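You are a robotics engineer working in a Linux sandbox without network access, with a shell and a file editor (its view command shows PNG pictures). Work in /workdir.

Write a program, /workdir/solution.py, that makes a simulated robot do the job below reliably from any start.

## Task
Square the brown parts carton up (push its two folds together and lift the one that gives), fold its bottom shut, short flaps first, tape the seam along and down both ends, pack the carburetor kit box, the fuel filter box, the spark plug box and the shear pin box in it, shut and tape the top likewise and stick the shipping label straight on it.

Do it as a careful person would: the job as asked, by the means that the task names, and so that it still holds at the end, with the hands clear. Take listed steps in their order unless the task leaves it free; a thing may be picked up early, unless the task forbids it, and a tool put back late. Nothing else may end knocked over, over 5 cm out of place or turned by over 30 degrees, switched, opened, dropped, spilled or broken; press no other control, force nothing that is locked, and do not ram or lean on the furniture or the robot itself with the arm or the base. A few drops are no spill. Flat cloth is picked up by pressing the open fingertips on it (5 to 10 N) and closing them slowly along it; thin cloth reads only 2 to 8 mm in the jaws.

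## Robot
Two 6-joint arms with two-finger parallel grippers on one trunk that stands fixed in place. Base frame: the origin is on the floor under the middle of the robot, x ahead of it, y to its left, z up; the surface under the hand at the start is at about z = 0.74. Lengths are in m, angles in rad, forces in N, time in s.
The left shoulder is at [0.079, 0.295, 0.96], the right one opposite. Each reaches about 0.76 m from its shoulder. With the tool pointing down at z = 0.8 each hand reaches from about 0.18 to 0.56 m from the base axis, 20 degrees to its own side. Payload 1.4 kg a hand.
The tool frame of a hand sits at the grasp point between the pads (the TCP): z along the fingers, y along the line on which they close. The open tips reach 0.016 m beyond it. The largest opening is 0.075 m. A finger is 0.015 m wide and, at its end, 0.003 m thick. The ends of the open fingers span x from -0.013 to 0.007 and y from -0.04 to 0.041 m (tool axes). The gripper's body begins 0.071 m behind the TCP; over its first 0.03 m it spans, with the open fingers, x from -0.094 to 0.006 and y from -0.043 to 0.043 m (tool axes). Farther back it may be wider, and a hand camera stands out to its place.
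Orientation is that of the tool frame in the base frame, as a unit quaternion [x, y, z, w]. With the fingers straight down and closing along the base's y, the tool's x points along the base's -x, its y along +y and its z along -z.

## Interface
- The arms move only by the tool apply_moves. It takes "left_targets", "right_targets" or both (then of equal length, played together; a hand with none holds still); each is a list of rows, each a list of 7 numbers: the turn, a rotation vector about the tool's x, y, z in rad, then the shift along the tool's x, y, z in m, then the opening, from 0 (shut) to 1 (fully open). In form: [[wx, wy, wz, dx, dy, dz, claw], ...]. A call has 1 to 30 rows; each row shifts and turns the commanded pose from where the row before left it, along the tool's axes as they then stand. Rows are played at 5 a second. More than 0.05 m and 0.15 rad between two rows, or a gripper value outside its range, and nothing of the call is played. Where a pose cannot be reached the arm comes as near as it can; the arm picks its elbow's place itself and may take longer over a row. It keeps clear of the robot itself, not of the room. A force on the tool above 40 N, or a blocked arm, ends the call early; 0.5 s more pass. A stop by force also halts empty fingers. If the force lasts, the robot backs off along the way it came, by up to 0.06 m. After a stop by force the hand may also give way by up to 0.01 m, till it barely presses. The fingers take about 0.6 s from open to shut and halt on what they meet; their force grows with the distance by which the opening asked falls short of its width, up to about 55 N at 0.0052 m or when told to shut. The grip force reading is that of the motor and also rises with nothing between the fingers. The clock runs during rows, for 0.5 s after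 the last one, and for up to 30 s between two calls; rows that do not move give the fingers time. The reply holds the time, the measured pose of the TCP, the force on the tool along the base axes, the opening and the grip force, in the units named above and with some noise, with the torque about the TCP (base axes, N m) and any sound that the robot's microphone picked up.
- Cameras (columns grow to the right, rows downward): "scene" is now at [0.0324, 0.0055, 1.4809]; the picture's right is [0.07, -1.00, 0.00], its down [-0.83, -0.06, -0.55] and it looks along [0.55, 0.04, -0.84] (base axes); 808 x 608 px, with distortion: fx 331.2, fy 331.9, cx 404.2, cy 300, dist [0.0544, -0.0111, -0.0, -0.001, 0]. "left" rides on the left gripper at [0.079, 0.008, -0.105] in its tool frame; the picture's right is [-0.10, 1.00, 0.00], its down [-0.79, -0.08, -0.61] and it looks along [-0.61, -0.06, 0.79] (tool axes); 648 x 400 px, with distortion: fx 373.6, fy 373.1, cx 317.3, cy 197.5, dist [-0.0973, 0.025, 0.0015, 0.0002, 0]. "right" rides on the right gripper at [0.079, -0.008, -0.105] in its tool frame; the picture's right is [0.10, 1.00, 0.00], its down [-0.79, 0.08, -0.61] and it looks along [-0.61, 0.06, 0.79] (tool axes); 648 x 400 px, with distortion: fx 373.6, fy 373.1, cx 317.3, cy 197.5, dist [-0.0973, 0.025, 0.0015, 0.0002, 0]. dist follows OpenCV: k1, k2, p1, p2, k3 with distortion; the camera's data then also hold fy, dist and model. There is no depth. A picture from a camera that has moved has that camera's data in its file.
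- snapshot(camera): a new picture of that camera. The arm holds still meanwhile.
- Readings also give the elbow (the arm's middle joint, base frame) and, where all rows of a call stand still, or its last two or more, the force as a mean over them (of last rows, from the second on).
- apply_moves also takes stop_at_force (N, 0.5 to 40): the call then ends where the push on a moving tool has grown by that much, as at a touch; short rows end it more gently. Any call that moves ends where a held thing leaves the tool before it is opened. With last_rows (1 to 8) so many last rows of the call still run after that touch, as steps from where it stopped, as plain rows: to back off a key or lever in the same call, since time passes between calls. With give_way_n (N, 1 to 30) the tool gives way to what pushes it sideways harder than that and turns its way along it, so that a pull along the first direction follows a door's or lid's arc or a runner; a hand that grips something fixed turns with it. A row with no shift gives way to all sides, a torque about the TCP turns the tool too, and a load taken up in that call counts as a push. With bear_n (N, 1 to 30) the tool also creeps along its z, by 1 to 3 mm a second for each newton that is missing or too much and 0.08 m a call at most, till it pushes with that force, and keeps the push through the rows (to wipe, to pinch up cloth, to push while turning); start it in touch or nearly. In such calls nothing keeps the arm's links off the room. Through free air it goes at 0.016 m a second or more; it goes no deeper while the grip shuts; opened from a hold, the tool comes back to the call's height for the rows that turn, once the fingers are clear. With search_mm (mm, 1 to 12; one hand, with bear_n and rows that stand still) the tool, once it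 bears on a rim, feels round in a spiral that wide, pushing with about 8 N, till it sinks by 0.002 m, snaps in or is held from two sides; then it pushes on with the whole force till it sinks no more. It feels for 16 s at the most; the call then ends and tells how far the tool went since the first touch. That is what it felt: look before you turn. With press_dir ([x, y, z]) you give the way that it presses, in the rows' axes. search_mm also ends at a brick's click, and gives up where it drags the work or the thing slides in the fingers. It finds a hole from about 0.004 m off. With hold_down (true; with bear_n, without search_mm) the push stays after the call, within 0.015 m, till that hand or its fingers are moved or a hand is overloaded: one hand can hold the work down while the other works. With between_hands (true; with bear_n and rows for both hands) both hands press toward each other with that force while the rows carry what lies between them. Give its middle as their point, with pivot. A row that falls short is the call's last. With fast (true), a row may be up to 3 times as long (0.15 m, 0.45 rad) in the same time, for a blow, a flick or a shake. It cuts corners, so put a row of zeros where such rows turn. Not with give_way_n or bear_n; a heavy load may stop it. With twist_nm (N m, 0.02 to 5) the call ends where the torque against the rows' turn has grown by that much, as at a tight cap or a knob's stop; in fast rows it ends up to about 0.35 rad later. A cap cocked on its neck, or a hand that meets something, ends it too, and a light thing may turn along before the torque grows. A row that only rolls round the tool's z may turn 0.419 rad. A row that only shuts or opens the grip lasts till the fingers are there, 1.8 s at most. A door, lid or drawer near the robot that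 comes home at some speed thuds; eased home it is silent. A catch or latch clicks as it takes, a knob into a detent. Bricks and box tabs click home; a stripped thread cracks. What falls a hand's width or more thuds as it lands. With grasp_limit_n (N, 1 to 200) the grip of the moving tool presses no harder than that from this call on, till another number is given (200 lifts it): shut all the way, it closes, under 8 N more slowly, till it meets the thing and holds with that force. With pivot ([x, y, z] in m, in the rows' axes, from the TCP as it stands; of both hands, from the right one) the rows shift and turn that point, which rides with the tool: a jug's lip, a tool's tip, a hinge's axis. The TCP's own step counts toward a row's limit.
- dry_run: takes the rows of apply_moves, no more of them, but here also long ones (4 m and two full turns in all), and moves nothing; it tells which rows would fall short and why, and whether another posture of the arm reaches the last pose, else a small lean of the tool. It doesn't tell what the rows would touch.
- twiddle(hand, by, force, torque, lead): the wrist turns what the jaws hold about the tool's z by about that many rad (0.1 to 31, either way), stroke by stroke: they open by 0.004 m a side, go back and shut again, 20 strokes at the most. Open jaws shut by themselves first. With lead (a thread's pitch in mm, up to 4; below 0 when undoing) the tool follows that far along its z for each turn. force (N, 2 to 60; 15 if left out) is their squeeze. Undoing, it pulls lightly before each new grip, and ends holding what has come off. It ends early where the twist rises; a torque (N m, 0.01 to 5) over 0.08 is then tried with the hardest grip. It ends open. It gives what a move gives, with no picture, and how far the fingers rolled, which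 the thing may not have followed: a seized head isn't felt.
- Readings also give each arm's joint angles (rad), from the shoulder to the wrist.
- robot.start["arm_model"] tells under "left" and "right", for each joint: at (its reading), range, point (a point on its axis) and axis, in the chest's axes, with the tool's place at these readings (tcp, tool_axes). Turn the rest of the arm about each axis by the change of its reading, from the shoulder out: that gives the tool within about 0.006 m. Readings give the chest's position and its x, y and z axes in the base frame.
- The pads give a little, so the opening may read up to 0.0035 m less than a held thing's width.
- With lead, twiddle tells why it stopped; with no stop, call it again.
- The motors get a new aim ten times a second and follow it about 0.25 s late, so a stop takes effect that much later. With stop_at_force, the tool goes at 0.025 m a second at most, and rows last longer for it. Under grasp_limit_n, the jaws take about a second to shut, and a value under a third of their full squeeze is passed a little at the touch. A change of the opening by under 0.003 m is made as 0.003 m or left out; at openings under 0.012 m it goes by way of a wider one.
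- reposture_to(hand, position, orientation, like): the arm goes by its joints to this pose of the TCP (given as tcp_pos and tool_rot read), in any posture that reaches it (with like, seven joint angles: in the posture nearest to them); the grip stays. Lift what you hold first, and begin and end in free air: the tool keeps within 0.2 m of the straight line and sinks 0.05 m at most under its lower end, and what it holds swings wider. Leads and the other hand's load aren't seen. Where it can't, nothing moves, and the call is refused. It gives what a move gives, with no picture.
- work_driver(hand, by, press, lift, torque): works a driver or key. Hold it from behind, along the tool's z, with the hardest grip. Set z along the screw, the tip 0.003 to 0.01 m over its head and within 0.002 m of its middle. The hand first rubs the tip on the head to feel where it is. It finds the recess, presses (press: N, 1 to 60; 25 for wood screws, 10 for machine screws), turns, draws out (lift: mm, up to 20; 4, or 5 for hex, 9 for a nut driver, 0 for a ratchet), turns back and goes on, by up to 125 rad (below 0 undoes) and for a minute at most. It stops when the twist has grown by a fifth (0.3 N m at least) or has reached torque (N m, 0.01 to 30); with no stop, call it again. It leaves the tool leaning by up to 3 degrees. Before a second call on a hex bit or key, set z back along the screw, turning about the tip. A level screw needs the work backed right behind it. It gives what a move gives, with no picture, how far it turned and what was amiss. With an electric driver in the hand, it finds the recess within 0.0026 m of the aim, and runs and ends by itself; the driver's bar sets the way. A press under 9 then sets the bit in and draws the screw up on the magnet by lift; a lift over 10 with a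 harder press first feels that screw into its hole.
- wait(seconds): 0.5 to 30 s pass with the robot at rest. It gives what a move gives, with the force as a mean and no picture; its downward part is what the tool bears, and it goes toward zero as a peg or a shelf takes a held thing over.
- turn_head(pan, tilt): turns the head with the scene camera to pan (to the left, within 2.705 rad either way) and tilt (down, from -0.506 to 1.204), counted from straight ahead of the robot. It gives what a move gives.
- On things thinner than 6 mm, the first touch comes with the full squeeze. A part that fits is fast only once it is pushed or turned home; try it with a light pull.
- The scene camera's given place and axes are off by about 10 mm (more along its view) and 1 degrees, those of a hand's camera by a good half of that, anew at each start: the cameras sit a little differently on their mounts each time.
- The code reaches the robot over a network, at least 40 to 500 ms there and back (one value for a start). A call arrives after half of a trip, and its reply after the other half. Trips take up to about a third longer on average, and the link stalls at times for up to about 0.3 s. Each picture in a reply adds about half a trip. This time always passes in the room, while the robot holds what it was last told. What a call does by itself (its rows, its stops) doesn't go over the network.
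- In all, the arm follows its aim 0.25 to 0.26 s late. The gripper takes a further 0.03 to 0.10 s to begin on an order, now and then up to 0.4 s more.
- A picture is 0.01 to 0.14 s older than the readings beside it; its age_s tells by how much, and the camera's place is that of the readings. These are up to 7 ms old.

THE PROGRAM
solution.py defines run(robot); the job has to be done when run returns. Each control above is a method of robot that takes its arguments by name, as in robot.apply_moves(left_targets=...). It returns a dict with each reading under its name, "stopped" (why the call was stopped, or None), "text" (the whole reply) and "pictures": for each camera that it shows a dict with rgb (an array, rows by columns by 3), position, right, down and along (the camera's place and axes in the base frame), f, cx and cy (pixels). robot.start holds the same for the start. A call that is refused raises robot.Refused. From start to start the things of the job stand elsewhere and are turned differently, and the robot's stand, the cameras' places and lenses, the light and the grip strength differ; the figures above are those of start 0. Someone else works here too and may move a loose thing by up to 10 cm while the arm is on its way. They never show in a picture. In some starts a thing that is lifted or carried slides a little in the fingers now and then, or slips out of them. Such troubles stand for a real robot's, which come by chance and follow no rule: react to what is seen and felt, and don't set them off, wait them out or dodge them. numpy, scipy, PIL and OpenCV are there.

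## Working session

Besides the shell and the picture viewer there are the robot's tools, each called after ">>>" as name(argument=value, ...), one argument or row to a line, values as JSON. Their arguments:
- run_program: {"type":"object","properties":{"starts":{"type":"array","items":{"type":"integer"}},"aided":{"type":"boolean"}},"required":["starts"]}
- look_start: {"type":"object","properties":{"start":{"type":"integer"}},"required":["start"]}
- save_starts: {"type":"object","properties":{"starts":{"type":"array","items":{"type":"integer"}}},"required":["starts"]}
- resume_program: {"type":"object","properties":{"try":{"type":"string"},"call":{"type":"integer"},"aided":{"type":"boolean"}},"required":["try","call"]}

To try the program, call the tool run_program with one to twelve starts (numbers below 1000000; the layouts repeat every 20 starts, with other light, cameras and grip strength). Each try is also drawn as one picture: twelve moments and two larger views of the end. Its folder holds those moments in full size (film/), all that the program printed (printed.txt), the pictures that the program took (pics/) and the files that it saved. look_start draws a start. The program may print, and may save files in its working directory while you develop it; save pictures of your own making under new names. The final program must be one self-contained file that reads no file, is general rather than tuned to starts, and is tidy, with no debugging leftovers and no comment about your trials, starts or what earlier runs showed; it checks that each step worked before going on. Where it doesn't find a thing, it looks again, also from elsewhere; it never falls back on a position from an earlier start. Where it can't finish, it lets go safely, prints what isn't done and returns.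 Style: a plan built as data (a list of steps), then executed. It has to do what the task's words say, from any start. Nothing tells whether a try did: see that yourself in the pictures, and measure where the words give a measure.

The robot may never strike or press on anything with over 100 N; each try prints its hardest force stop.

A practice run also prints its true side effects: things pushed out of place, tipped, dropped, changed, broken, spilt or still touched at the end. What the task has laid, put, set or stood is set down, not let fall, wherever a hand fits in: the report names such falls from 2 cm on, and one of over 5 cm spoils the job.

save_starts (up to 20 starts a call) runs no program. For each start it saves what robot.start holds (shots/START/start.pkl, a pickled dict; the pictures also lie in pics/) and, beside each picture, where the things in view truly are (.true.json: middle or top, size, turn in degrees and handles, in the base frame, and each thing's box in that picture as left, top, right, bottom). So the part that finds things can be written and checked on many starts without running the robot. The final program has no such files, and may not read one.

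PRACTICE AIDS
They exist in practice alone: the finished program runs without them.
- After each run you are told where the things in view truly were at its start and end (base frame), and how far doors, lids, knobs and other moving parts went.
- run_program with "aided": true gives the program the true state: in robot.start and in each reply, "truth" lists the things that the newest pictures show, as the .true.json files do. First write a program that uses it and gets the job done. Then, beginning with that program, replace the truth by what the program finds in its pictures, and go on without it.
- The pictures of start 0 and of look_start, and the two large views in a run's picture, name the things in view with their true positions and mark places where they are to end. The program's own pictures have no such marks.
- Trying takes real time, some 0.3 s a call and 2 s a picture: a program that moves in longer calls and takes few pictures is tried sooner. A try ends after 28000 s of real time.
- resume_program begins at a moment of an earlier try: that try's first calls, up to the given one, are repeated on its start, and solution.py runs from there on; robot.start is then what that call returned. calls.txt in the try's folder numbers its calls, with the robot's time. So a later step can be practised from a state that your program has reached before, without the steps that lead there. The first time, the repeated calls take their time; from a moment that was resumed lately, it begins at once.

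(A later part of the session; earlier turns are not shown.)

```bash
cd /workdir; wc -l src/*.py; cat src/10_geometry.py src/20_arm.py
```

```text
   153 src/10_geometry.py
   205 src/20_arm.py
   180 src/30_camera.py
   184 src/40_body.py
   484 src/50_things.py
   142 src/60_job.py
   241 src/62_square.py
   194 src/64_flaps.py
   307 src/66_tape.py
    88 src/68_turn.py
   259 src/70_pack.py
   183 src/72_label.py
   109 src/90_plan.py
  2729 total
"""Square a flat carton, shut and tape its bottom, pack four boxes, shut and tape its top, label it.

The job is the list PLAN at the end of this file. Lengths are in m, forces in N and angles in
degrees, except for joint angles, which are in rad. All places are in the robot's base frame.
"""
import math
import re
from collections import Counter
from dataclasses import astuple, dataclass, field, replace
from functools import partial
from itertools import product

import cv2
import numpy as np
from scipy.linalg import block_diag
from scipy.ndimage import binary_dilation, binary_erosion, binary_fill_holes, binary_opening
from scipy.optimize import minimize
from scipy.spatial.transform import Rotation


class Trouble(Exception):
    """A step did not go as it should."""


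# ---------------------------------------------------------------------------------------------
# Geometry
# ---------------------------------------------------------------------------------------------

X, Y, Z = np.eye(3)
NOTHING = np.zeros(3)
TABLE = .74


def vec(*values):
    return np.array(values, float)


def size(v):
    return float(np.linalg.norm(v))


def unit(v):
    return v / size(v)


def sin(angle):
    return math.sin(math.radians(angle))


def cos(angle):
    return math.cos(math.radians(angle))


def atan(y, x):
    return math.degrees(math.atan2(y, x))


def heading(v):
    return atan(v[1], v[0])


def level(angle):
    """The level direction with this heading."""
    return vec(cos(angle), sin(angle), 0)


def nearest(angle, target, period=360):
    """The angle that is equivalent to this one and nearest to the target."""
    return (angle - target + period / 2) % period - period / 2 + target


def at_height(point, z):
    return vec(point[0], point[1], z)


def from_rotvec(w):
    return cv2.Rodrigues(np.asarray(w, float))[0]


def to_rotvec(matrix):
    return Rotation.from_matrix(matrix).as_rotvec()


def spin(axis, angle):
    return from_rotvec(axis * math.radians(angle))


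def blend(first, second, share):
    """The orientation part way from the first to the second."""
    return first @ from_rotvec(to_rotvec(first.T @ second) * share)


def frame(z, x):
    """Axes with this z, and with x as near to the given one as it can be."""
    z = unit(z)
    x = unit(x - z * (x @ z))
    return np.c_[x, np.cross(z, x), z]


def tool(bearing, tilt, roll=0):
    """A hand that leans from straight down toward a bearing; at roll 0 its camera is behind."""
    return spin(Z, bearing) @ spin(Y, -tilt) @ frame(-Z, -X) @ spin(Z, roll)


def tool_along(value, table):
    """The hand for a value between those of a table {value: (bearing, tilt, roll)}."""
    return tool(*[np.interp(value, list(table), column) for column in zip(*table.values())])


@dataclass
class Block:
    """A cuboid."""
    middle: np.ndarray
    axes: np.ndarray
    half: np.ndarray

    def corners(self):
        signs = np.array([(i, j, k) for i in (-1, 1) for j in (-1, 1) for k in (-1, 1)])
        return self.middle + (signs * self.half) @ self.axes.T

    def grown(self, margin):
        return replace(self, half=self.half + margin)

    def gap(self, balls):
        """The least distance to balls, which are rows of x, y, z and radius."""
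        beyond = np.abs((balls[:, :3] - self.middle) @ self.axes) - self.half
        outside = np.linalg.norm(np.maximum(beyond, 0), axis=1)
        return float((outside + np.minimum(beyond.max(1), 0) - balls[:, 3]).min())

    def inset(self, points):
        """How far points lie within the outline of an upright block, as seen from above."""
        return float((self.half - np.abs((points - self.middle) @ self.axes))[..., :2].min())

    def floor_gap(self, other):
        """The distance between the outlines of two upright blocks, as seen from above."""
        a, b = self.corners(), other.corners()
        sides = np.c_[self.axes[:, :2], other.axes[:, :2]]
        a, b = a @ sides, b @ sides
        return float(np.maximum(a.min(0) - b.max(0), b.min(0) - a.max(0)).max())


def upright(place, bearing, length, width, height, foot=TABLE):
    return Block(at_height(place, foot + height / 2), spin(Z, bearing), vec(length, width, height) / 2)


def ball_row(start, end, radius, count):
    return np.c_[np.linspace(start, end, count), np.full(count, radius)]


def ball_gap(a, b):
    return float((np.linalg.norm(a[:, None, :3] - b[None, :, :3], axis=2) - a[:, None, 3] - b[:, 3]).min())


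# ---------------------------------------------------------------------------------------------
# The arms
# ---------------------------------------------------------------------------------------------

LOW = vec(-2.583, -1.536, .3, -1.536, .035, -2.059)
HIGH = vec(3.019, 2.059, 3.054, 1.536, 3.107, 2.059)
SPARE = vec(.1, .1, .25, .1, .1, .1)    # of the joints' ranges, on the way through free air
STIFFNESS = vec(80, 80, 80, 10, 10, 10)      # N m / rad, of the motors
FLEX = vec(.001, .0012, .0003, .013, .009, .013)   # rad / N m, behind the motors
MOST_YIELD = .088       # a hand that stays much farther behind its command counts as blocked
FLANGE = np.array([[0., 0, 1], [0, 1, 0], [-1, 0, 0]])
WIDEST = .075
TIP = vec(0, 0, .016)
FINGER_BALLS = 14
BASE_PLATE = Block(vec(0, 0, .835), np.eye(3), vec(.16, .44, .015))


def chain(side, q):
    """The TCP, the tool's axes, and a point on and the axis of each joint (side 1 is left)."""
    axes = (-side * Z, Y, Y, Y, side * Z, -side * X)
    zeros = (0, 0, math.pi / 2, 0, math.pi / 2, 0)
    links = ((.02, 0, 0), (0, 0, .264), (.245, 0, .06), (.074, 0, 0), (0, 0, 0), (.1663, 0, -.044))
    point, turn, points, hinges = vec(.06, side * .3, .96), np.eye(3), [], []
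    for angle, axis, zero, link in zip(q, axes, zeros, links):
        points.append(point)
        hinges.append(turn @ axis)
        turn = turn @ from_rotvec(axis * (angle - zero))
        point = point + turn @ link
    return point, turn @ FLANGE, np.array(points), np.array(hinges)


def solve_joints(side, point, turn):
    """The joints for a pose, regardless of their ranges. Beyond its reach the arm is stretched."""
    wrist = point - turn @ vec(.044, 0, .1663) - vec(.06, side * .3, .96)
    swing = math.atan2(wrist[1], wrist[0])
    hand = from_rotvec(-swing * Z) @ turn @ FLANGE.T
    sway, pitch = math.asin(np.clip(hand[1, 0], -1, 1)), math.atan2(-hand[2, 0], hand[0, 0])
    rest = from_rotvec(-sway * Z) @ from_rotvec(-pitch * Y) @ hand
    out = math.hypot(wrist[0], wrist[1]) - .02 - .074 * math.cos(pitch)
    up = wrist[2] + .074 * math.sin(pitch)
    upper, fore = .264, math.hypot(.245, .06)
    span = (out ** 2 + up ** 2 - upper ** 2 - fore ** 2) / (2 * upper * fore)
    bend = math.acos(np.clip(span, -1, 1))
    shoulder = math.atan2(out, up) - math.atan2(fore * math.sin(bend), upper + fore * math.cos(bend))
    elbow = bend + math.atan2(.06, .245)
    nod = nearest(pitch - shoulder - elbow + math.pi / 2, 0, 2 * math.pi)
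    return vec(-side * swing, shoulder, elbow - max(0, span - 1), nod, math.pi / 2 + side * sway,
               -side * math.atan2(rest[2, 1], rest[1, 1]))


def leeway(q):
    """How far the joints are from the ends of their ranges."""
    return float(min((q - LOW).min(), (HIGH - q).min()))


def weight_torque(side, q):
    """What the arm's own weight exerts on each joint."""
    point, turn, joints, hinges = chain(side, q)
    masses = ((1., (joints[1] + joints[2]) / 2), (.9, (joints[2] + joints[3]) / 2),
              (.4, (joints[3] + joints[4]) / 2), (.35, joints[4]), (.55, point - turn @ vec(.04, 0, .09)))
    torque = np.zeros(6)
    for n, (mass, middle) in enumerate(masses, 2):
        torque[:n] += (np.cross(middle - joints[:n], -9.81 * mass * Z) * hinges[:n]).sum(1)
    return torque


def hand_balls(opening):
    """Balls that fill a hand, in the tool frame; those of the fingers come first."""
    finger = ((0, .003, .009, .007), (-.008, .005, -.006, .011), (-.004, .007, -.026, .011),
              (-.026, .008, -.026, .014), (-.008, .011, -.05, .015), (-.04, .011, -.048, .016),
              (-.076, .012, -.055, .017))
    balls = [(x, s * (opening / 2 + y), z, r) for x, y, z, r in finger for s in (-1, 1)]
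    balls += [(x, y, -.086, .024) for x in (-.072, -.016) for y in (-.022, .022)]
    balls += [(-.044, 0, -.115, .032), (-.044, 0, -.155, .032), (.02, 0, -.108, .011),
              (.055, 0, -.12, .011), (.088, 0, -.12, .019)]
    return np.array(balls)


def arm_balls(side, q, opening, load=None):
    """Balls that fill an arm and its load. The last seven are the upper arm."""
    point, turn, joints, hinges = chain(side, q)
    hand = np.r_[hand_balls(opening), load.balls] if load else hand_balls(opening)
    motor = side * hinges[4]
    crook = joints[2] - np.cross(hinges[2], unit(joints[3] - joints[2])) * .055
    return np.r_[np.c_[point + hand[:, :3] @ turn.T, hand[:, 3]],
                 ball_row(joints[4], joints[4] + motor * .055, .032, 3),
                 ball_row(joints[3], joints[4] + motor * .04, .032, 3),
                 ball_row(joints[3], crook, .036, 8), ball_row(joints[2], joints[1], .042, 7)]


def body_gap(balls):
    """How much nearer an arm may come to the robot's base plate, the arms' feet and the head's mast."""
    lower = balls[:-7]
    feet = np.c_[lower[:, 0] - .06, np.abs(lower[:, 1]) - .3, np.maximum(lower[:, 2] - .96, 0)]
    return min(BASE_PLATE.gap(lower) - .011, (np.linalg.norm(feet, axis=1) - lower[:, 3]).min() - .068,
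               (np.hypot(balls[:, 0] + .04, balls[:, 1]) - balls[:, 3]).min() - .036)


@dataclass
class Load:
    """What a hand holds, in the tool frame: balls that fill it, its weight and where that acts."""
    balls: np.ndarray
    weight: float = 0.
    balance: np.ndarray = field(default_factory=TIP.copy)


@dataclass
class Goal:
    """The tool's point `at` is to rest at `place` and exert `push` there, bearing its load or not."""
    place: np.ndarray
    turn: np.ndarray
    grip: float = None
    push: np.ndarray = field(default_factory=NOTHING.copy)
    at: np.ndarray = field(default_factory=TIP.copy)
    bearing_load: bool = True

    def joints(self, side):
        return solve_joints(side, self.place - self.turn @ self.at, self.turn)

    def shifted(self, step, **changes):
        return replace(self, place=self.place + step, **changes)


class Arm:
    """One arm: its readings, its commanded pose, and how both differ from where it truly is."""

    def __init__(self, name, side):
        self.name, self.side = name, side
        self.offset, self.flex = np.zeros(6), FLEX.copy()
        self.reading = self.opening = self.aim = None
        self.grip = 1.
        self.aim_known = True
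        self.load = None
        self.put_back = None   # a function that sets down what the hand holds

    def read(self, reply):
        self.reading = np.delete(reply[self.name + '_joint angles'], 2)
        self.opening = reply[self.name + '_opening']

    def relax(self, reply):
        """Take the measured pose as the commanded one, as the robot does at a stop."""
        self.aim = (np.array(reply[self.name + '_tcp_pos']),
                    Rotation.from_quat(reply[self.name + '_tool_rot']).as_matrix())

    def aim_joints(self):
        return solve_joints(self.side, *self.aim)

    def torque(self):
        return STIFFNESS * (self.aim_joints() - self.reading)

    def joints(self):
        return self.reading + self.offset + self.flex * (weight_torque(self.side, self.reading) - self.torque())

    def turn(self):
        return chain(self.side, self.joints())[1]

    def point(self, at=TIP):
        point, turn = chain(self.side, self.joints())[:2]
        return point + turn @ at

    def here(self, at=TIP, **changes):
        return Goal(self.point(at), self.turn(), at=at, **changes)

    def balls(self, q=None):
        return arm_balls(self.side, self.joints() if q is None else q, self.opening, self.load)

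    def comfort(self, goal, blocks=()):
        """The least of the joints' leeway at a goal and ten times the arm's clearance there."""
        q, opening = goal.joints(self.side), WIDEST * (self.grip if goal.grip is None else goal.grip)
        balls, asked = arm_balls(self.side, q, opening), self.asked(q, goal)
        above = (balls[FINGER_BALLS:, 2] - balls[FINGER_BALLS:, 3]).min() - TABLE
        beside = body_gap(arm_balls(self.side, asked, opening)) + .012
        return min(leeway(q), leeway(asked) + .1, 10 * min(above, beside, *(block.gap(balls) for block in blocks)))

    def ease(self, goal, wanted=.2):
        """The goal, with the hand leaned outward as far as it takes to give the joints some leeway."""
        if leeway(goal.joints(self.side)) >= wanted:
            return goal
        outward = tool(heading(goal.place - vec(.06, self.side * .3, 0)), 70)[:, 2]
        axis = unit(np.cross(goal.turn[:, 2], outward))
        leaned = [replace(goal, turn=spin(axis, angle) @ goal.turn) for angle in range(0, 42, 2)]
        return max(leaned, key=lambda each: min(wanted, leeway(each.joints(self.side))))

    def asked(self, q, goal=None):
        """The joints to ask for, so that the soft arm rests at q with its load and exerts a goal's force."""
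        point, turn, joints, hinges = chain(self.side, q)
        torque = np.cross(hinges, goal.place - joints) @ goal.push if goal else np.zeros(6)
        if self.load and (not goal or goal.bearing_load):
            torque += np.cross(hinges, point + turn @ self.load.balance - joints) @ Z * self.load.weight
        if torque.any():
            torque = torque / max(1, size(chain(self.side, q + torque / STIFFNESS)[0] - point) / MOST_YIELD)
        return q - self.offset - self.flex * (weight_torque(self.side, q) - torque) + torque / STIFFNESS

    def command(self, goal):
        """The joints to ask for a goal, within what the robot allows."""
        q = self.ease(goal, .04).joints(self.side)
        if leeway(q) < -.15:
            raise Trouble(f'the {self.name} hand cannot reach there')
        q = self.asked(q, goal)
        if goal.push.any() and size(goal.place - self.point(goal.at)) < .025:
            lead = size(chain(self.side, q)[0] - chain(self.side, self.reading)[0])
            q = self.reading + (q - self.reading) / max(1, lead / (MOST_YIELD + .004))
        return np.clip(q, LOW + .005, HIGH - .005)
```

```bash
cd /workdir; cat src/64_flaps.py
```

```text
# ---------------------------------------------------------------------------------------------
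# Folding the flaps
# ---------------------------------------------------------------------------------------------

@dataclass
class Fold:
    """A fingertip that turns a flap about its crease."""
    arm: Arm
    crease: np.ndarray
    inward: np.ndarray
    turns: dict             # the hand's bearing, tilt and roll at some angles of the flap
    grip: float
    radius: float = .055
    force: float = 4
    outward: float = 0
    at: np.ndarray = field(default_factory=TIP.copy)

    def ray(self, angle):
        return Z * cos(angle) + self.inward * sin(angle)

    def felt(self):
        """The fingertip's angle about the crease, and its distance from it."""
        offset = self.arm.point(self.at) - self.crease
        return nearest(atan(offset @ self.inward, offset[2]), 60), math.hypot(offset @ self.inward, offset[2])

    def goal(self, angle, push=NOTHING):
        return Goal(self.crease + self.radius * self.ray(angle), tool_along(angle, self.turns), self.grip, push, self.at)

    def beside(self, inward, up, angle):
        return Goal(self.crease + self.inward * inward + Z * up, tool_along(angle, self.turns), self.grip, at=self.at)


def turn_flaps(body, folds, goal, steady=None, wiggle=NOTHING, enough=180, lead=14, most=10, tries=16):
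    """Turn flaps in step, each with no more force than it needs, and tell if they got to their goals.

    With one flap alone, the other hand stays at the goal `steady` and takes up the level force.
    Beyond the angle `enough`, or somewhat before it under a hard push, a flap that meets something
    counts as there.
    """
    goal, before, trim = np.full(len(folds), goal, float), None, NOTHING
    for _ in range(tries):
        angles, radii = np.array([fold.felt() for fold in folds]).T
        note('felt', angles, radii, [(fold.force, round(fold.outward * 10)) for fold in folds], trim)  #DEV
        stuck = np.zeros(len(folds), bool) if before is None else (
            (angles - before[0] < .3 * (before[1] - before[0])) & (before[1] - before[0] > 5))
        home = angles > enough - 6 * np.array([max(0, fold.force - 5) for fold in folds])
        goal = np.where(stuck & home, angles, goal)
        if (angles > goal - 3).all():
            return True
        stuck &= ~home
        targets = np.minimum(np.minimum(angles, angles.min() + lead) + lead, goal + 2)
        sways = (1, -.7, 0) if stuck.any() and angles.max() > 50 else (0,)
        goals = {}
        for k, fold in enumerate(folds):
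            fold.force = min(most, fold.force + stuck[k])
            fold.outward = float(np.clip(fold.outward + 100 * (fold.radius - radii[k]), -2.5, 2.5))
            between = (angles[k] + targets[k]) / 2
            push = fold.force * fold.ray(between + 90) + fold.outward * fold.ray(between)
            goals[fold.arm] = [fold.goal(targets[k], push + wiggle * sway * fold.arm.side) for sway in sways]
        if steady:
            other = body.other(fold.arm)
            trim = (trim + 120 * at_height(steady.place - other.point(steady.at), 0)).clip(-4, 4)
            goals[other] = [replace(steady, push=steady.push + trim - at_height(push, 0))]
        before = angles, targets
        body.move(goals, step=.012)
    return False


def short_folds(body, carton):
    bearing = carton.bearing
    return (Fold(body.left, carton.point(-.109, 0, -.008), carton.along,
                 {-45: (bearing, 42, 0), 0: (bearing, 24, 0), 25: (bearing, 25, 0), 60: (bearing, 35, 0),
                  100: (bearing, 42, 0), 145: (bearing, 30, 0)}, 1, .052),
            Fold(body.right, carton.point(.109, 0, -.008), -carton.along,
                 {-45: (77, 52, 30), 0: (89, 52, 30), 45: (89, 48, 35), 90: (109, 41, 24), 145: (97, 28, 6)}, 0))


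def crease_alone(body, fold, other, angle):
    """Bend one short flap while the other hand backs up the opposite wall."""
    backing, force = other.beside(0, .004, -20), fold.force
    body.move({other.arm: [other.beside(-.012, .015, -20), backing],
               fold.arm: [fold.goal(-10), fold.goal(0, 2 * fold.inward)]}, step=.012)
    bent = turn_flaps(body, [fold], angle, backing, most=8, tries=12)
    body.look()  #DEV
    body.move({other.arm: [backing, backing, other.beside(-.02, .02, -20), other.goal(-20)],
               fold.arm: [fold.goal(angle / 2), fold.goal(0)]}, step=.012)
    fold.force, fold.outward = force, 0
    return bent


def has_slid(job):
    """Whether the stiffer short flap has pushed the carton along, instead of turning half shut like the other."""
    carton = job.carton
    seen = replace(carton, flaps=np.r_[45, 45, carton.flaps[2:]])
    seen.find(job.body.look(), [job.gun.block()], job.clutter)
    note('slid', (seen.place - carton.place) @ carton.along, seen.flaps)  #DEV
    return abs((seen.place - carton.place) @ carton.along) > .02


def fold_short_flaps(job, bends):
    """Bend the near and the far flap well past shut, so that they spring back to about level."""
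    body, carton = job.body, keep_in_place(job) if job.carton.quarters else job.see_carton()
    if carton.flaps[2:].max() > 35:
        return
    folds = near, far = short_folds(body, carton)
    edges = [(fold, Carton.FLAP * sin(angle), Carton.FLAP * cos(angle) - .02, angle)
             for fold, angle in zip(folds, np.minimum(carton.flaps, 0))]
    for fold, inward, _, _ in edges:
        job.travel(fold.arm, fold.beside(inward - .04, .11, -45))
    body.move({fold.arm: [fold.beside(inward - .035, up, angle)] for fold, inward, up, angle in edges})
    body.look()  #DEV
    body.move({fold.arm: [replace(fold.beside(inward - .005, up, angle), push=2 * fold.inward)]
               for fold, inward, up, angle in edges}, step=.012)
    one_by_one, job.flaps_begun = job.flaps_begun, True
    if one_by_one:
        crease_alone(body, far, near, 85)
        crease_alone(body, near, far, 85)
    elif carton.quarters:
        crease_alone(body, far, near, 55)
    if not turn_flaps(body, folds, 45, most=7, tries=9) or not one_by_one and has_slid(job):
        body.move({fold.arm: [fold.beside(-.03, .055, 0), fold.beside(-.04, .11, -45)] for fold in folds}, step=.02)
        raise Trouble('the short flaps do not give')
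    for fold in folds:
        fold.force = 5
    turn_flaps(body, folds, bends, wiggle=carton.across * 3, enough=min(bends) - 12)
    body.wait(5)
    body.look()  #DEV
    body.move({fold.arm: [fold.beside(.045, .01, 90), fold.beside(.035, .05, 60), fold.beside(.015, .11, 60)]
               for fold in folds}, step=.02)
    job.park()
    if job.see_carton([90, 90, *carton.flaps[2:]]).flaps[1] < 55:
        raise Trouble('the far flap is not creased')
    job.flaps_begun = False


def long_folds(body, carton):
    along = -.07 if carton.quarters else -.02
    return (Fold(body.left, carton.point(along, .079, -.004), -carton.across,
                 {0: (-94, 52, -7), 90: (-94, 44, -42)}, 0, .058, 6, 1),
            Fold(body.right, carton.point(along, -.079, -.004), carton.across,
                 {angle: (carton.bearing + 90, tilt, 90) for angle, tilt in ((0, 55), (45, 46), (90, 40))}, 0, .054, 5))


def way_in(fold, flap):
    """A fingertip's way to the outside of a long flap that stands at this angle."""
    splay = min(flap, 0)
    return [fold.beside(.07 * sin(splay) - .035, .12, 0), fold.beside(.05 * sin(splay) - .03, .047, 0), fold.goal(splay)]


def approach(job, ways):
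    """Bring the hands in together along {arm: [over, near, there]}."""
    for arm, way in ways.items():
        job.travel(arm, way[0])
    for k, step in ((1, .03), (2, .012)):
        job.body.move({arm: [way[k]] for arm, way in ways.items()}, step=step)


def steadying(carton, left):
    """The left hand's way in to where it backs up the carton while the right long flap is folded.

    On the packed carton it stands astride the left flap, so that its inner finger holds down the
    near flap, which the boxes keep from being bent far enough to lie level by itself.
    """
    if carton.quarters:
        astride = Goal(carton.point(-.075, .075, -.012), tool(carton.bearing, 45), .6)
        return [astride.shifted(Z * .12), astride, astride.shifted(carton.across * -.018)]
    return [left.beside(-.035, .12, 0), left.beside(-.025, .032, 0), left.beside(0, .032, 0)]


def fold_long_flaps(job):
    """Press the long flaps shut, one after the other, until they are creased."""
    body, carton = job.body, job.see_carton()
    folds = left, right = long_folds(body, carton)
    over, near, steady = way = steadying(carton, left)
    approach(job, {left.arm: way, right.arm: way_in(right, carton.flaps[3])})
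    if not turn_flaps(body, [right], 35, steady, most=9, tries=9):
        raise Trouble('the long flap catches on the short ones')
    turn_flaps(body, [right], 87, steady)
    body.look()  #DEV
    body.move({left.arm: [near], right.arm: [right.goal(90, -8 * Z)]}, step=.012)
    pin, way = Goal(right.arm.point(), tool(carton.bearing + 90, 25, 90), 0, -9 * Z), way_in(left, carton.flaps[2])
    body.go(left.arm, *([over, *way[:2]] if carton.quarters else way[1:2]))
    body.move({left.arm: way[2:], right.arm: [pin]}, step=.012)
    body.look()  #DEV
    turn_flaps(body, [left], 87, pin)
    body.move({left.arm: [left.goal(90, -8 * Z)], right.arm: [pin]}, step=.012)
    body.wait(10)
    body.look()  #DEV
    body.move({fold.arm: [fold.goal(60), fold.goal(30), fold.beside(.01, .11, 30)] for fold in folds}, step=.02)
    job.park()
    if job.see_carton([90, 90, 53, 53]).flaps[2:].min() < 30:
        raise Trouble('a long flap is not creased')
```

```bash
cd /workdir; cat src/66_tape.py
```

```text
# ---------------------------------------------------------------------------------------------
# The tape gun
# ---------------------------------------------------------------------------------------------

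@dataclass
class GunGrip:
    """A grip on the gun's handle: the fingertips' place and the hand's axes, in the gun's axes."""
    tip: np.ndarray
    turn: np.ndarray

    def own(self, point):
        """A point of the gun in the tool frame."""
        return (point - self.tip) @ self.turn + TIP

    def goal(self, roller, axes, grip=0, **more):
        return Goal(roller, axes @ self.turn, grip, at=self.own(Gun.ROLLER), **more)

    def lying(self, gun, rise=0., grip=0, **more):
        return self.goal(gun.point(Gun.ROLLER + Z * rise), spin(Z, gun.bearing), grip, **more)

    def ease(self, arm, gun, blocks=()):
        return min(arm.comfort(self.lying(gun, rise, 1), blocks) for rise in (0, .07))

    def load(self):
        balls = np.r_[ball_row(-.05 * X, .05 * X, .016, 5), ball_row(vec(.18, -.02, 0), Gun.ROLLER, .024, 3),
                      [[*(Gun.ROLL + .03 * level(angle)), .028] for angle in range(0, 360, 60)]]
        return Load(np.c_[self.own(balls[:, :3]), balls[:, 3]], Gun.WEIGHT, self.own(Gun.BALANCE))


# The gun can be reached as it lies only with the first grip, and can tape only with the second.
TURNING_GRIP = GunGrip(vec(0, 0, -.022), tool(0, 0))
TAPING_GRIP = GunGrip(vec(.046, 0, -.022), tool(0, 8, 180))


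def see_gun(body, gun):
    """Correct the gun's place by the right hand's camera."""
    body.wait(.5)
    seen = replace(gun)
    fit = seen.refine(body.look(body.right))
    note('gun seen', (seen.place - gun.place) @ spin(Z, gun.bearing), float(seen.bearing - gun.bearing), round(fit.cover * 100), round(fit.spill * 100))  #DEV
    if fit.cover - fit.spill < .65 or size(seen.place - gun.place) > .045 or abs(seen.bearing - gun.bearing) > 15:
        raise Trouble('the tape gun is not where it was')
    gun.place, gun.bearing = seen.place, seen.bearing


def grip_gun(job, hold):
    """Take the gun by its handle and lift it off the table."""
    body, gun, right = job.body, job.gun, job.body.right
    job.find(gun)
    sighted = replace(gun)
    job.travel(right, hold.lying(gun, .07, 1))
    see_gun(body, gun)
    body.go(right, hold.lying(gun, .055, 1), hold.lying(gun, .03, 1))
    body.go(right, hold.lying(gun, 0, 1), step=.012)
    body.set_grip(right, 0, grasp_limit_n=200)
    if not .015 < right.opening < .027:
        raise Trouble('the handle of the tape gun is not between the fingers')
    body.look(right)  #DEV
    right.load, right.put_back = hold.load(), partial(lay_gun, job, hold, replace(gun))
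    if job.gun_home is None:
        job.gun_home, job.gun_sighted = replace(gun), sighted
    body.go(right, hold.lying(gun, .01), hold.lying(gun, .045), right.ease(hold.lying(gun, .11)), step=.015)
    note('gun', DEV.gun_error(right, hold))  #DEV


def lay_gun(job, hold, spot):
    """Lay the gun down at a spot and take the hand away."""
    body, right = job.body, job.body.right
    body.travel(right, hold.lying(spot, .11), job.blocks(job.gun))
    body.go(right, hold.lying(spot, .045), step=.015)
    body.go(right, hold.lying(spot, .01), hold.lying(spot, -.002, bearing_load=False), step=.008)
    here = right.here()
    body.release(right, .8)
    job.gun.place, job.gun.bearing = spot.place, spot.bearing
    body.go(right, here.shifted(Z * .02), right.ease(here.shifted(Z * .09)))
    job.park(right)


def turning_spot(job):
    """A free spot near its own where the gun, turned crosswise, can be taken with either grip."""
    home, right = job.gun_home, job.body.right
    blocks = job.blocks(job.gun) + [upright(job.poses['working'][0], 0, .3, .36, .01)]
    spots = []
    for ahead in np.arange(-.14, .03, .02):
        for aside in np.arange(-.16, .05, .02):
            for bearing in home.bearing + np.arange(-150, -70, 10):
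                roll = home.point(Gun.ROLL + vec(ahead, aside, 0))
                spots.append(Gun(roll - spin(Z, bearing) @ Gun.ROLL, bearing))

    def merit(spot):
        room = min(job.table.inset(np.array([spot.place, spot.middle])) - .02,
                   *(spot.block().floor_gap(block) for block in blocks))
        if room < 0:
            return room - 1
        reach = min(hold.ease(right, spot, blocks) for hold in (TURNING_GRIP, TAPING_GRIP))
        return min(reach, 10 * room, .3) - .3 * size(spot.middle - home.middle)

    return max(spots, key=merit)


def turn_gun(job):
    """Lay the gun so that it can be taken for taping, unless it lies so already."""
    job.find(job.gun)
    if job.gun_spot and TAPING_GRIP.ease(job.body.right, job.gun) > 0:
        return
    grip_gun(job, TURNING_GRIP)
    job.gun_spot = job.gun_spot or turning_spot(job)
    lay_gun(job, TURNING_GRIP, job.gun_spot)


def return_gun(job):
    grip_gun(job, TURNING_GRIP)
    lay_gun(job, TURNING_GRIP, job.gun_home)
    job.find(job.gun)
    now, before = job.gun, job.gun_sighted
    if size(now.block().middle - before.block().middle) > .032 or abs(now.bearing - before.bearing) > 15:
        raise Trouble('the tape gun is not back in its place')


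class Taping:
    """One run of the gun's roller: up the far end, along the seam and down the near end.

    The roller's place is counted along, across and up from the middle of the carton's upper face.
    `lean` is how far the handle leans toward the robot. Tape is heard to rip off the roll wherever
    it takes, and to snap where it is cut.
    """
    END, RADIUS = Carton.LENGTH / 2 + Carton.BOARD, .013
    WALL, START, FINISH = END + RADIUS, -.049, -.053

    def __init__(self, job):
        self.job, self.body, self.carton = job, job.body, job.carton
        self.bias = vec(0, -.004, -.016)    # what the roller's place reads too much
        self.trim = NOTHING                 # added to the commands, to make up for the joints' friction
        self.hold = None                    # the left hand's goal
        self.rips = self.snaps = 0

    def roller(self):
        offset = self.body.right.point(TAPING_GRIP.own(Gun.ROLLER)) - self.carton.point(0, 0, 0)
        return offset @ spin(Z, self.carton.bearing) - self.bias

    def touching(self, axis, value):
        """The roller touches the carton, so along this axis its place is known."""
        self.bias = self.bias + axis * (self.roller() @ axis - value)

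    def goal(self, along, up, lean, ahead=0., down=0.):
        carton = self.carton
        return TAPING_GRIP.goal(carton.point(*(self.bias + self.trim + (along, 0, up))),
                                spin(Z, carton.bearing) @ spin(Y, -lean) @ np.c_[-Z, X, -Y],
                                push=carton.along * ahead - Z * down)

    def roll(self, along, up, lean, ahead=0., down=0., step=.008):
        """Move the roller while it pushes; the left hand pushes back."""
        free = vec(0, 1, down == 0)
        self.trim = self.trim * free
        goals = {self.body.right: [self.goal(along, up, lean, ahead, down)]}
        if self.hold:
            goals[self.body.left] = [replace(self.hold, push=self.hold.push - self.carton.along * ahead * .7)]
        self.body.heard = ''
        self.body.move(goals, step=step)
        self.trim = (self.trim + (vec(0, 0, up) - self.roller()) * free * (0, .7, .5)).clip(-.02, .02)
        self.rips += self.body.heard.count('rip')
        self.snaps += self.body.heard.count('snap')
        note('roller', self.roller(), DEV.true_roller(self), self.trim[1:])  #DEV

    def straddle(self):
        """The open left hand presses both long flaps shut, near the end that is taped last.

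        Its fingers then close in toward the seam, where they have more leverage.
        """
        body, carton = self.body, self.carton
        press = Goal(carton.point(-.07, 0, 0), tool(carton.bearing, 38), 1)
        gaping = Z * .06 * cos(min(90, *carton.flaps[2:]))
        self.job.travel(body.left, press.shifted(Z * .09))
        body.go(body.left, press.shifted(gaping), press.shifted(.4 * gaping, push=-8 * Z),
                press.shifted(.2 * gaping, push=-11 * Z), step=.012)
        for grip in np.linspace(.9, .45, 6):
            centring = (300 * at_height(press.place - body.left.point(), 0)).clip(-2.5, 2.5)
            body.go(body.left, *[replace(press, grip=grip, push=centring - 12 * Z)] * 2, step=.012)
        self.hold = replace(press, grip=grip, push=-12 * Z)
        note('straddle', (body.left.point() - press.place) @ spin(Z, carton.bearing))  #DEV
        seen = replace(carton, flaps=np.full(4, 90.))
        if seen.find(body.look(), clutter=self.job.clutter).quality > .85 and size(seen.place - carton.place) < .022:
            note('shifted', (seen.place - carton.place) @ spin(Z, carton.bearing), float(seen.bearing - carton.bearing))  #DEV
            carton.place, carton.bearing = seen.place, seen.bearing

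    def meet_far_end(self, up):
        self.roll(self.WALL + .03, up + .008, 2, step=.02)
        for along in np.arange(self.WALL + .005, self.WALL - .07, -.012):
            self.roll(along, up, 2)
            if self.roller()[0] - along > .016:
                return True
        return False

    def start(self):
        """Press the roller against the far end till the tape takes there; returns the force that it took.

        If the roller is too low, the gun's frame meets the carton's edge first.
        """
        self.body.travel(self.body.right, self.goal(self.WALL + .035, .05, 5), self.job.blocks(self.job.gun))
        for up in (self.START, self.START + .012):
            if self.meet_far_end(up):
                for force, rise in zip((7, 7, 7.5, 8, 8.5), np.linspace(.004, .012, 5)):
                    self.touching(X, self.WALL)
                    self.roll(self.WALL, up + rise, 2, -force)
                    if self.rips:
                        return force
        self.roll(self.WALL + .035, up, 2)
        self.roll(self.WALL + .035, .06, 5, step=.02)
        raise Trouble('the tape does not take on the far end')

    def far_end(self, force):
        self.touching(X, self.WALL)
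        up = self.roller()[2]
        while self.roller()[0] > self.WALL - .02:
            up += .01 if up < -.02 else .005
            if up > .045:
                raise Trouble('the roller does not get over the far edge of the carton')
            push = np.interp(self.roller()[2], (-.013, -.005), (force, 3))
            self.roll(self.WALL, up, np.interp(up, (-.03, .03), (2, 10)), -push)
        if self.rips < 2:
            raise Trouble('the tape does not run up the far end')
        if self.roller()[0] < .07:      # it has sprung so far that the tape would get a gap
            self.roll(.09, self.RADIUS + .01, 10)
        self.roll(min(self.roller()[0], .095), self.RADIUS, 12, 0, 7)
        if abs(self.roller()[2] - self.RADIUS) > .018:
            raise Trouble('the roller is not on top of the carton')
        self.touching(Z, self.RADIUS)
        note('bias', self.bias)  #DEV

    def seam(self):
        body, carton = self.body, self.carton
        for along in (.07, .045, .02):
            if along < self.roller()[0]:
                self.roll(along, self.RADIUS, 13, -1, 7)
        here, self.hold = body.left.here(), None
        body.go(body.left, here, *[here.shifted(spin(Z, carton.bearing) @ step) for step in (
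            vec(-.02, 0, .015), vec(-.05, 0, .03), vec(-.06, .05, .05), vec(-.03, .18, .06))], step=.015)
        for along, lean in ((-.01, 14), (-.04, 19), (-.065, 32), (-.085, 48)):
            self.roll(along, self.RADIUS, lean, -1, 7)

    def near_edge(self):
        """The left hand braces the carton while the roller drops over its near edge."""
        body, carton = self.body, self.carton
        brace = Goal(carton.point(.045, .022, 0), tool(carton.bearing - 42, 29, -30), 0)
        body.go(body.left, body.left.ease(brace.shifted(carton.across * .08 + Z * .07)), brace.shifted(Z * .025))
        self.hold = replace(brace, push=-9 * Z)
        body.go(body.left, brace, self.hold, step=.012)
        self.bias = self.bias - .003 * Y
        self.roll(-.095, self.RADIUS, 48, 0, 6)
        self.touching(Z, self.RADIUS)
        along = self.roller()[0]
        while self.roller()[2] > self.RADIUS - .006 and along > -.17:
            along -= .005
            self.roll(along, self.RADIUS, 48, 0, np.interp(along, (-.118, -.106), (3.5, 6)))
        for _ in range(4):
            self.roll(min(-self.WALL, self.roller()[0]), -.018, 48)
            if self.roller()[2] < -.013:
                return
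        raise Trouble('the roller does not get down over the near edge of the carton')

    def near_end(self):
        """Roll down the near end, and bring the blade in to cut the tape."""
        body, rips = self.body, self.rips
        self.roll(-self.WALL, -.018, 48, 3)
        for up in (-.018, -.03, -.042, self.FINISH):
            self.roll(-self.WALL, up, 48, 7)
        torn, depth = self.snaps, self.roller()[2]
        for lean in (40, 32, 24):
            if self.snaps == torn:
                self.roll(-self.WALL, self.FINISH, lean, 5)
        self.roll(-self.WALL - .03, -.045, 30)
        here, self.hold = body.left.here(), None
        body.go(body.left, here, body.left.ease(here.shifted(self.carton.across * .06 + Z * .06)), step=.02)
        self.job.park(body.left)
        self.roll(-self.WALL - .035, .06, 22, step=.02)
        if torn or self.rips < rips + 2 or depth > -.035:
            raise Trouble('the tape does not run in one piece down the near end')


def take_gun(job):
    keep_in_place(job, 'working', .018, (-3, 8))
    grip_gun(job, TAPING_GRIP)


def tape(job):
    run = Taping(job)
    run.straddle()
    run.far_end(run.start())
    job.body.look()  #DEV
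    run.seam()
    job.body.look()  #DEV
    run.near_edge()
    run.near_end()
    job.body.look()  #DEV


def put_gun(job):
    if job.body.right.load:
        lay_gun(job, TAPING_GRIP, job.gun_spot)


def check_tape(job):
    carton = job.see_carton([90] * 4)
    if not carton.shows_tape(job.view, np.linspace(-.085, .085, 10), carton.point(0, 0, -.003)[2]).all():
        raise Trouble('the tape does not run all along the seam')
```

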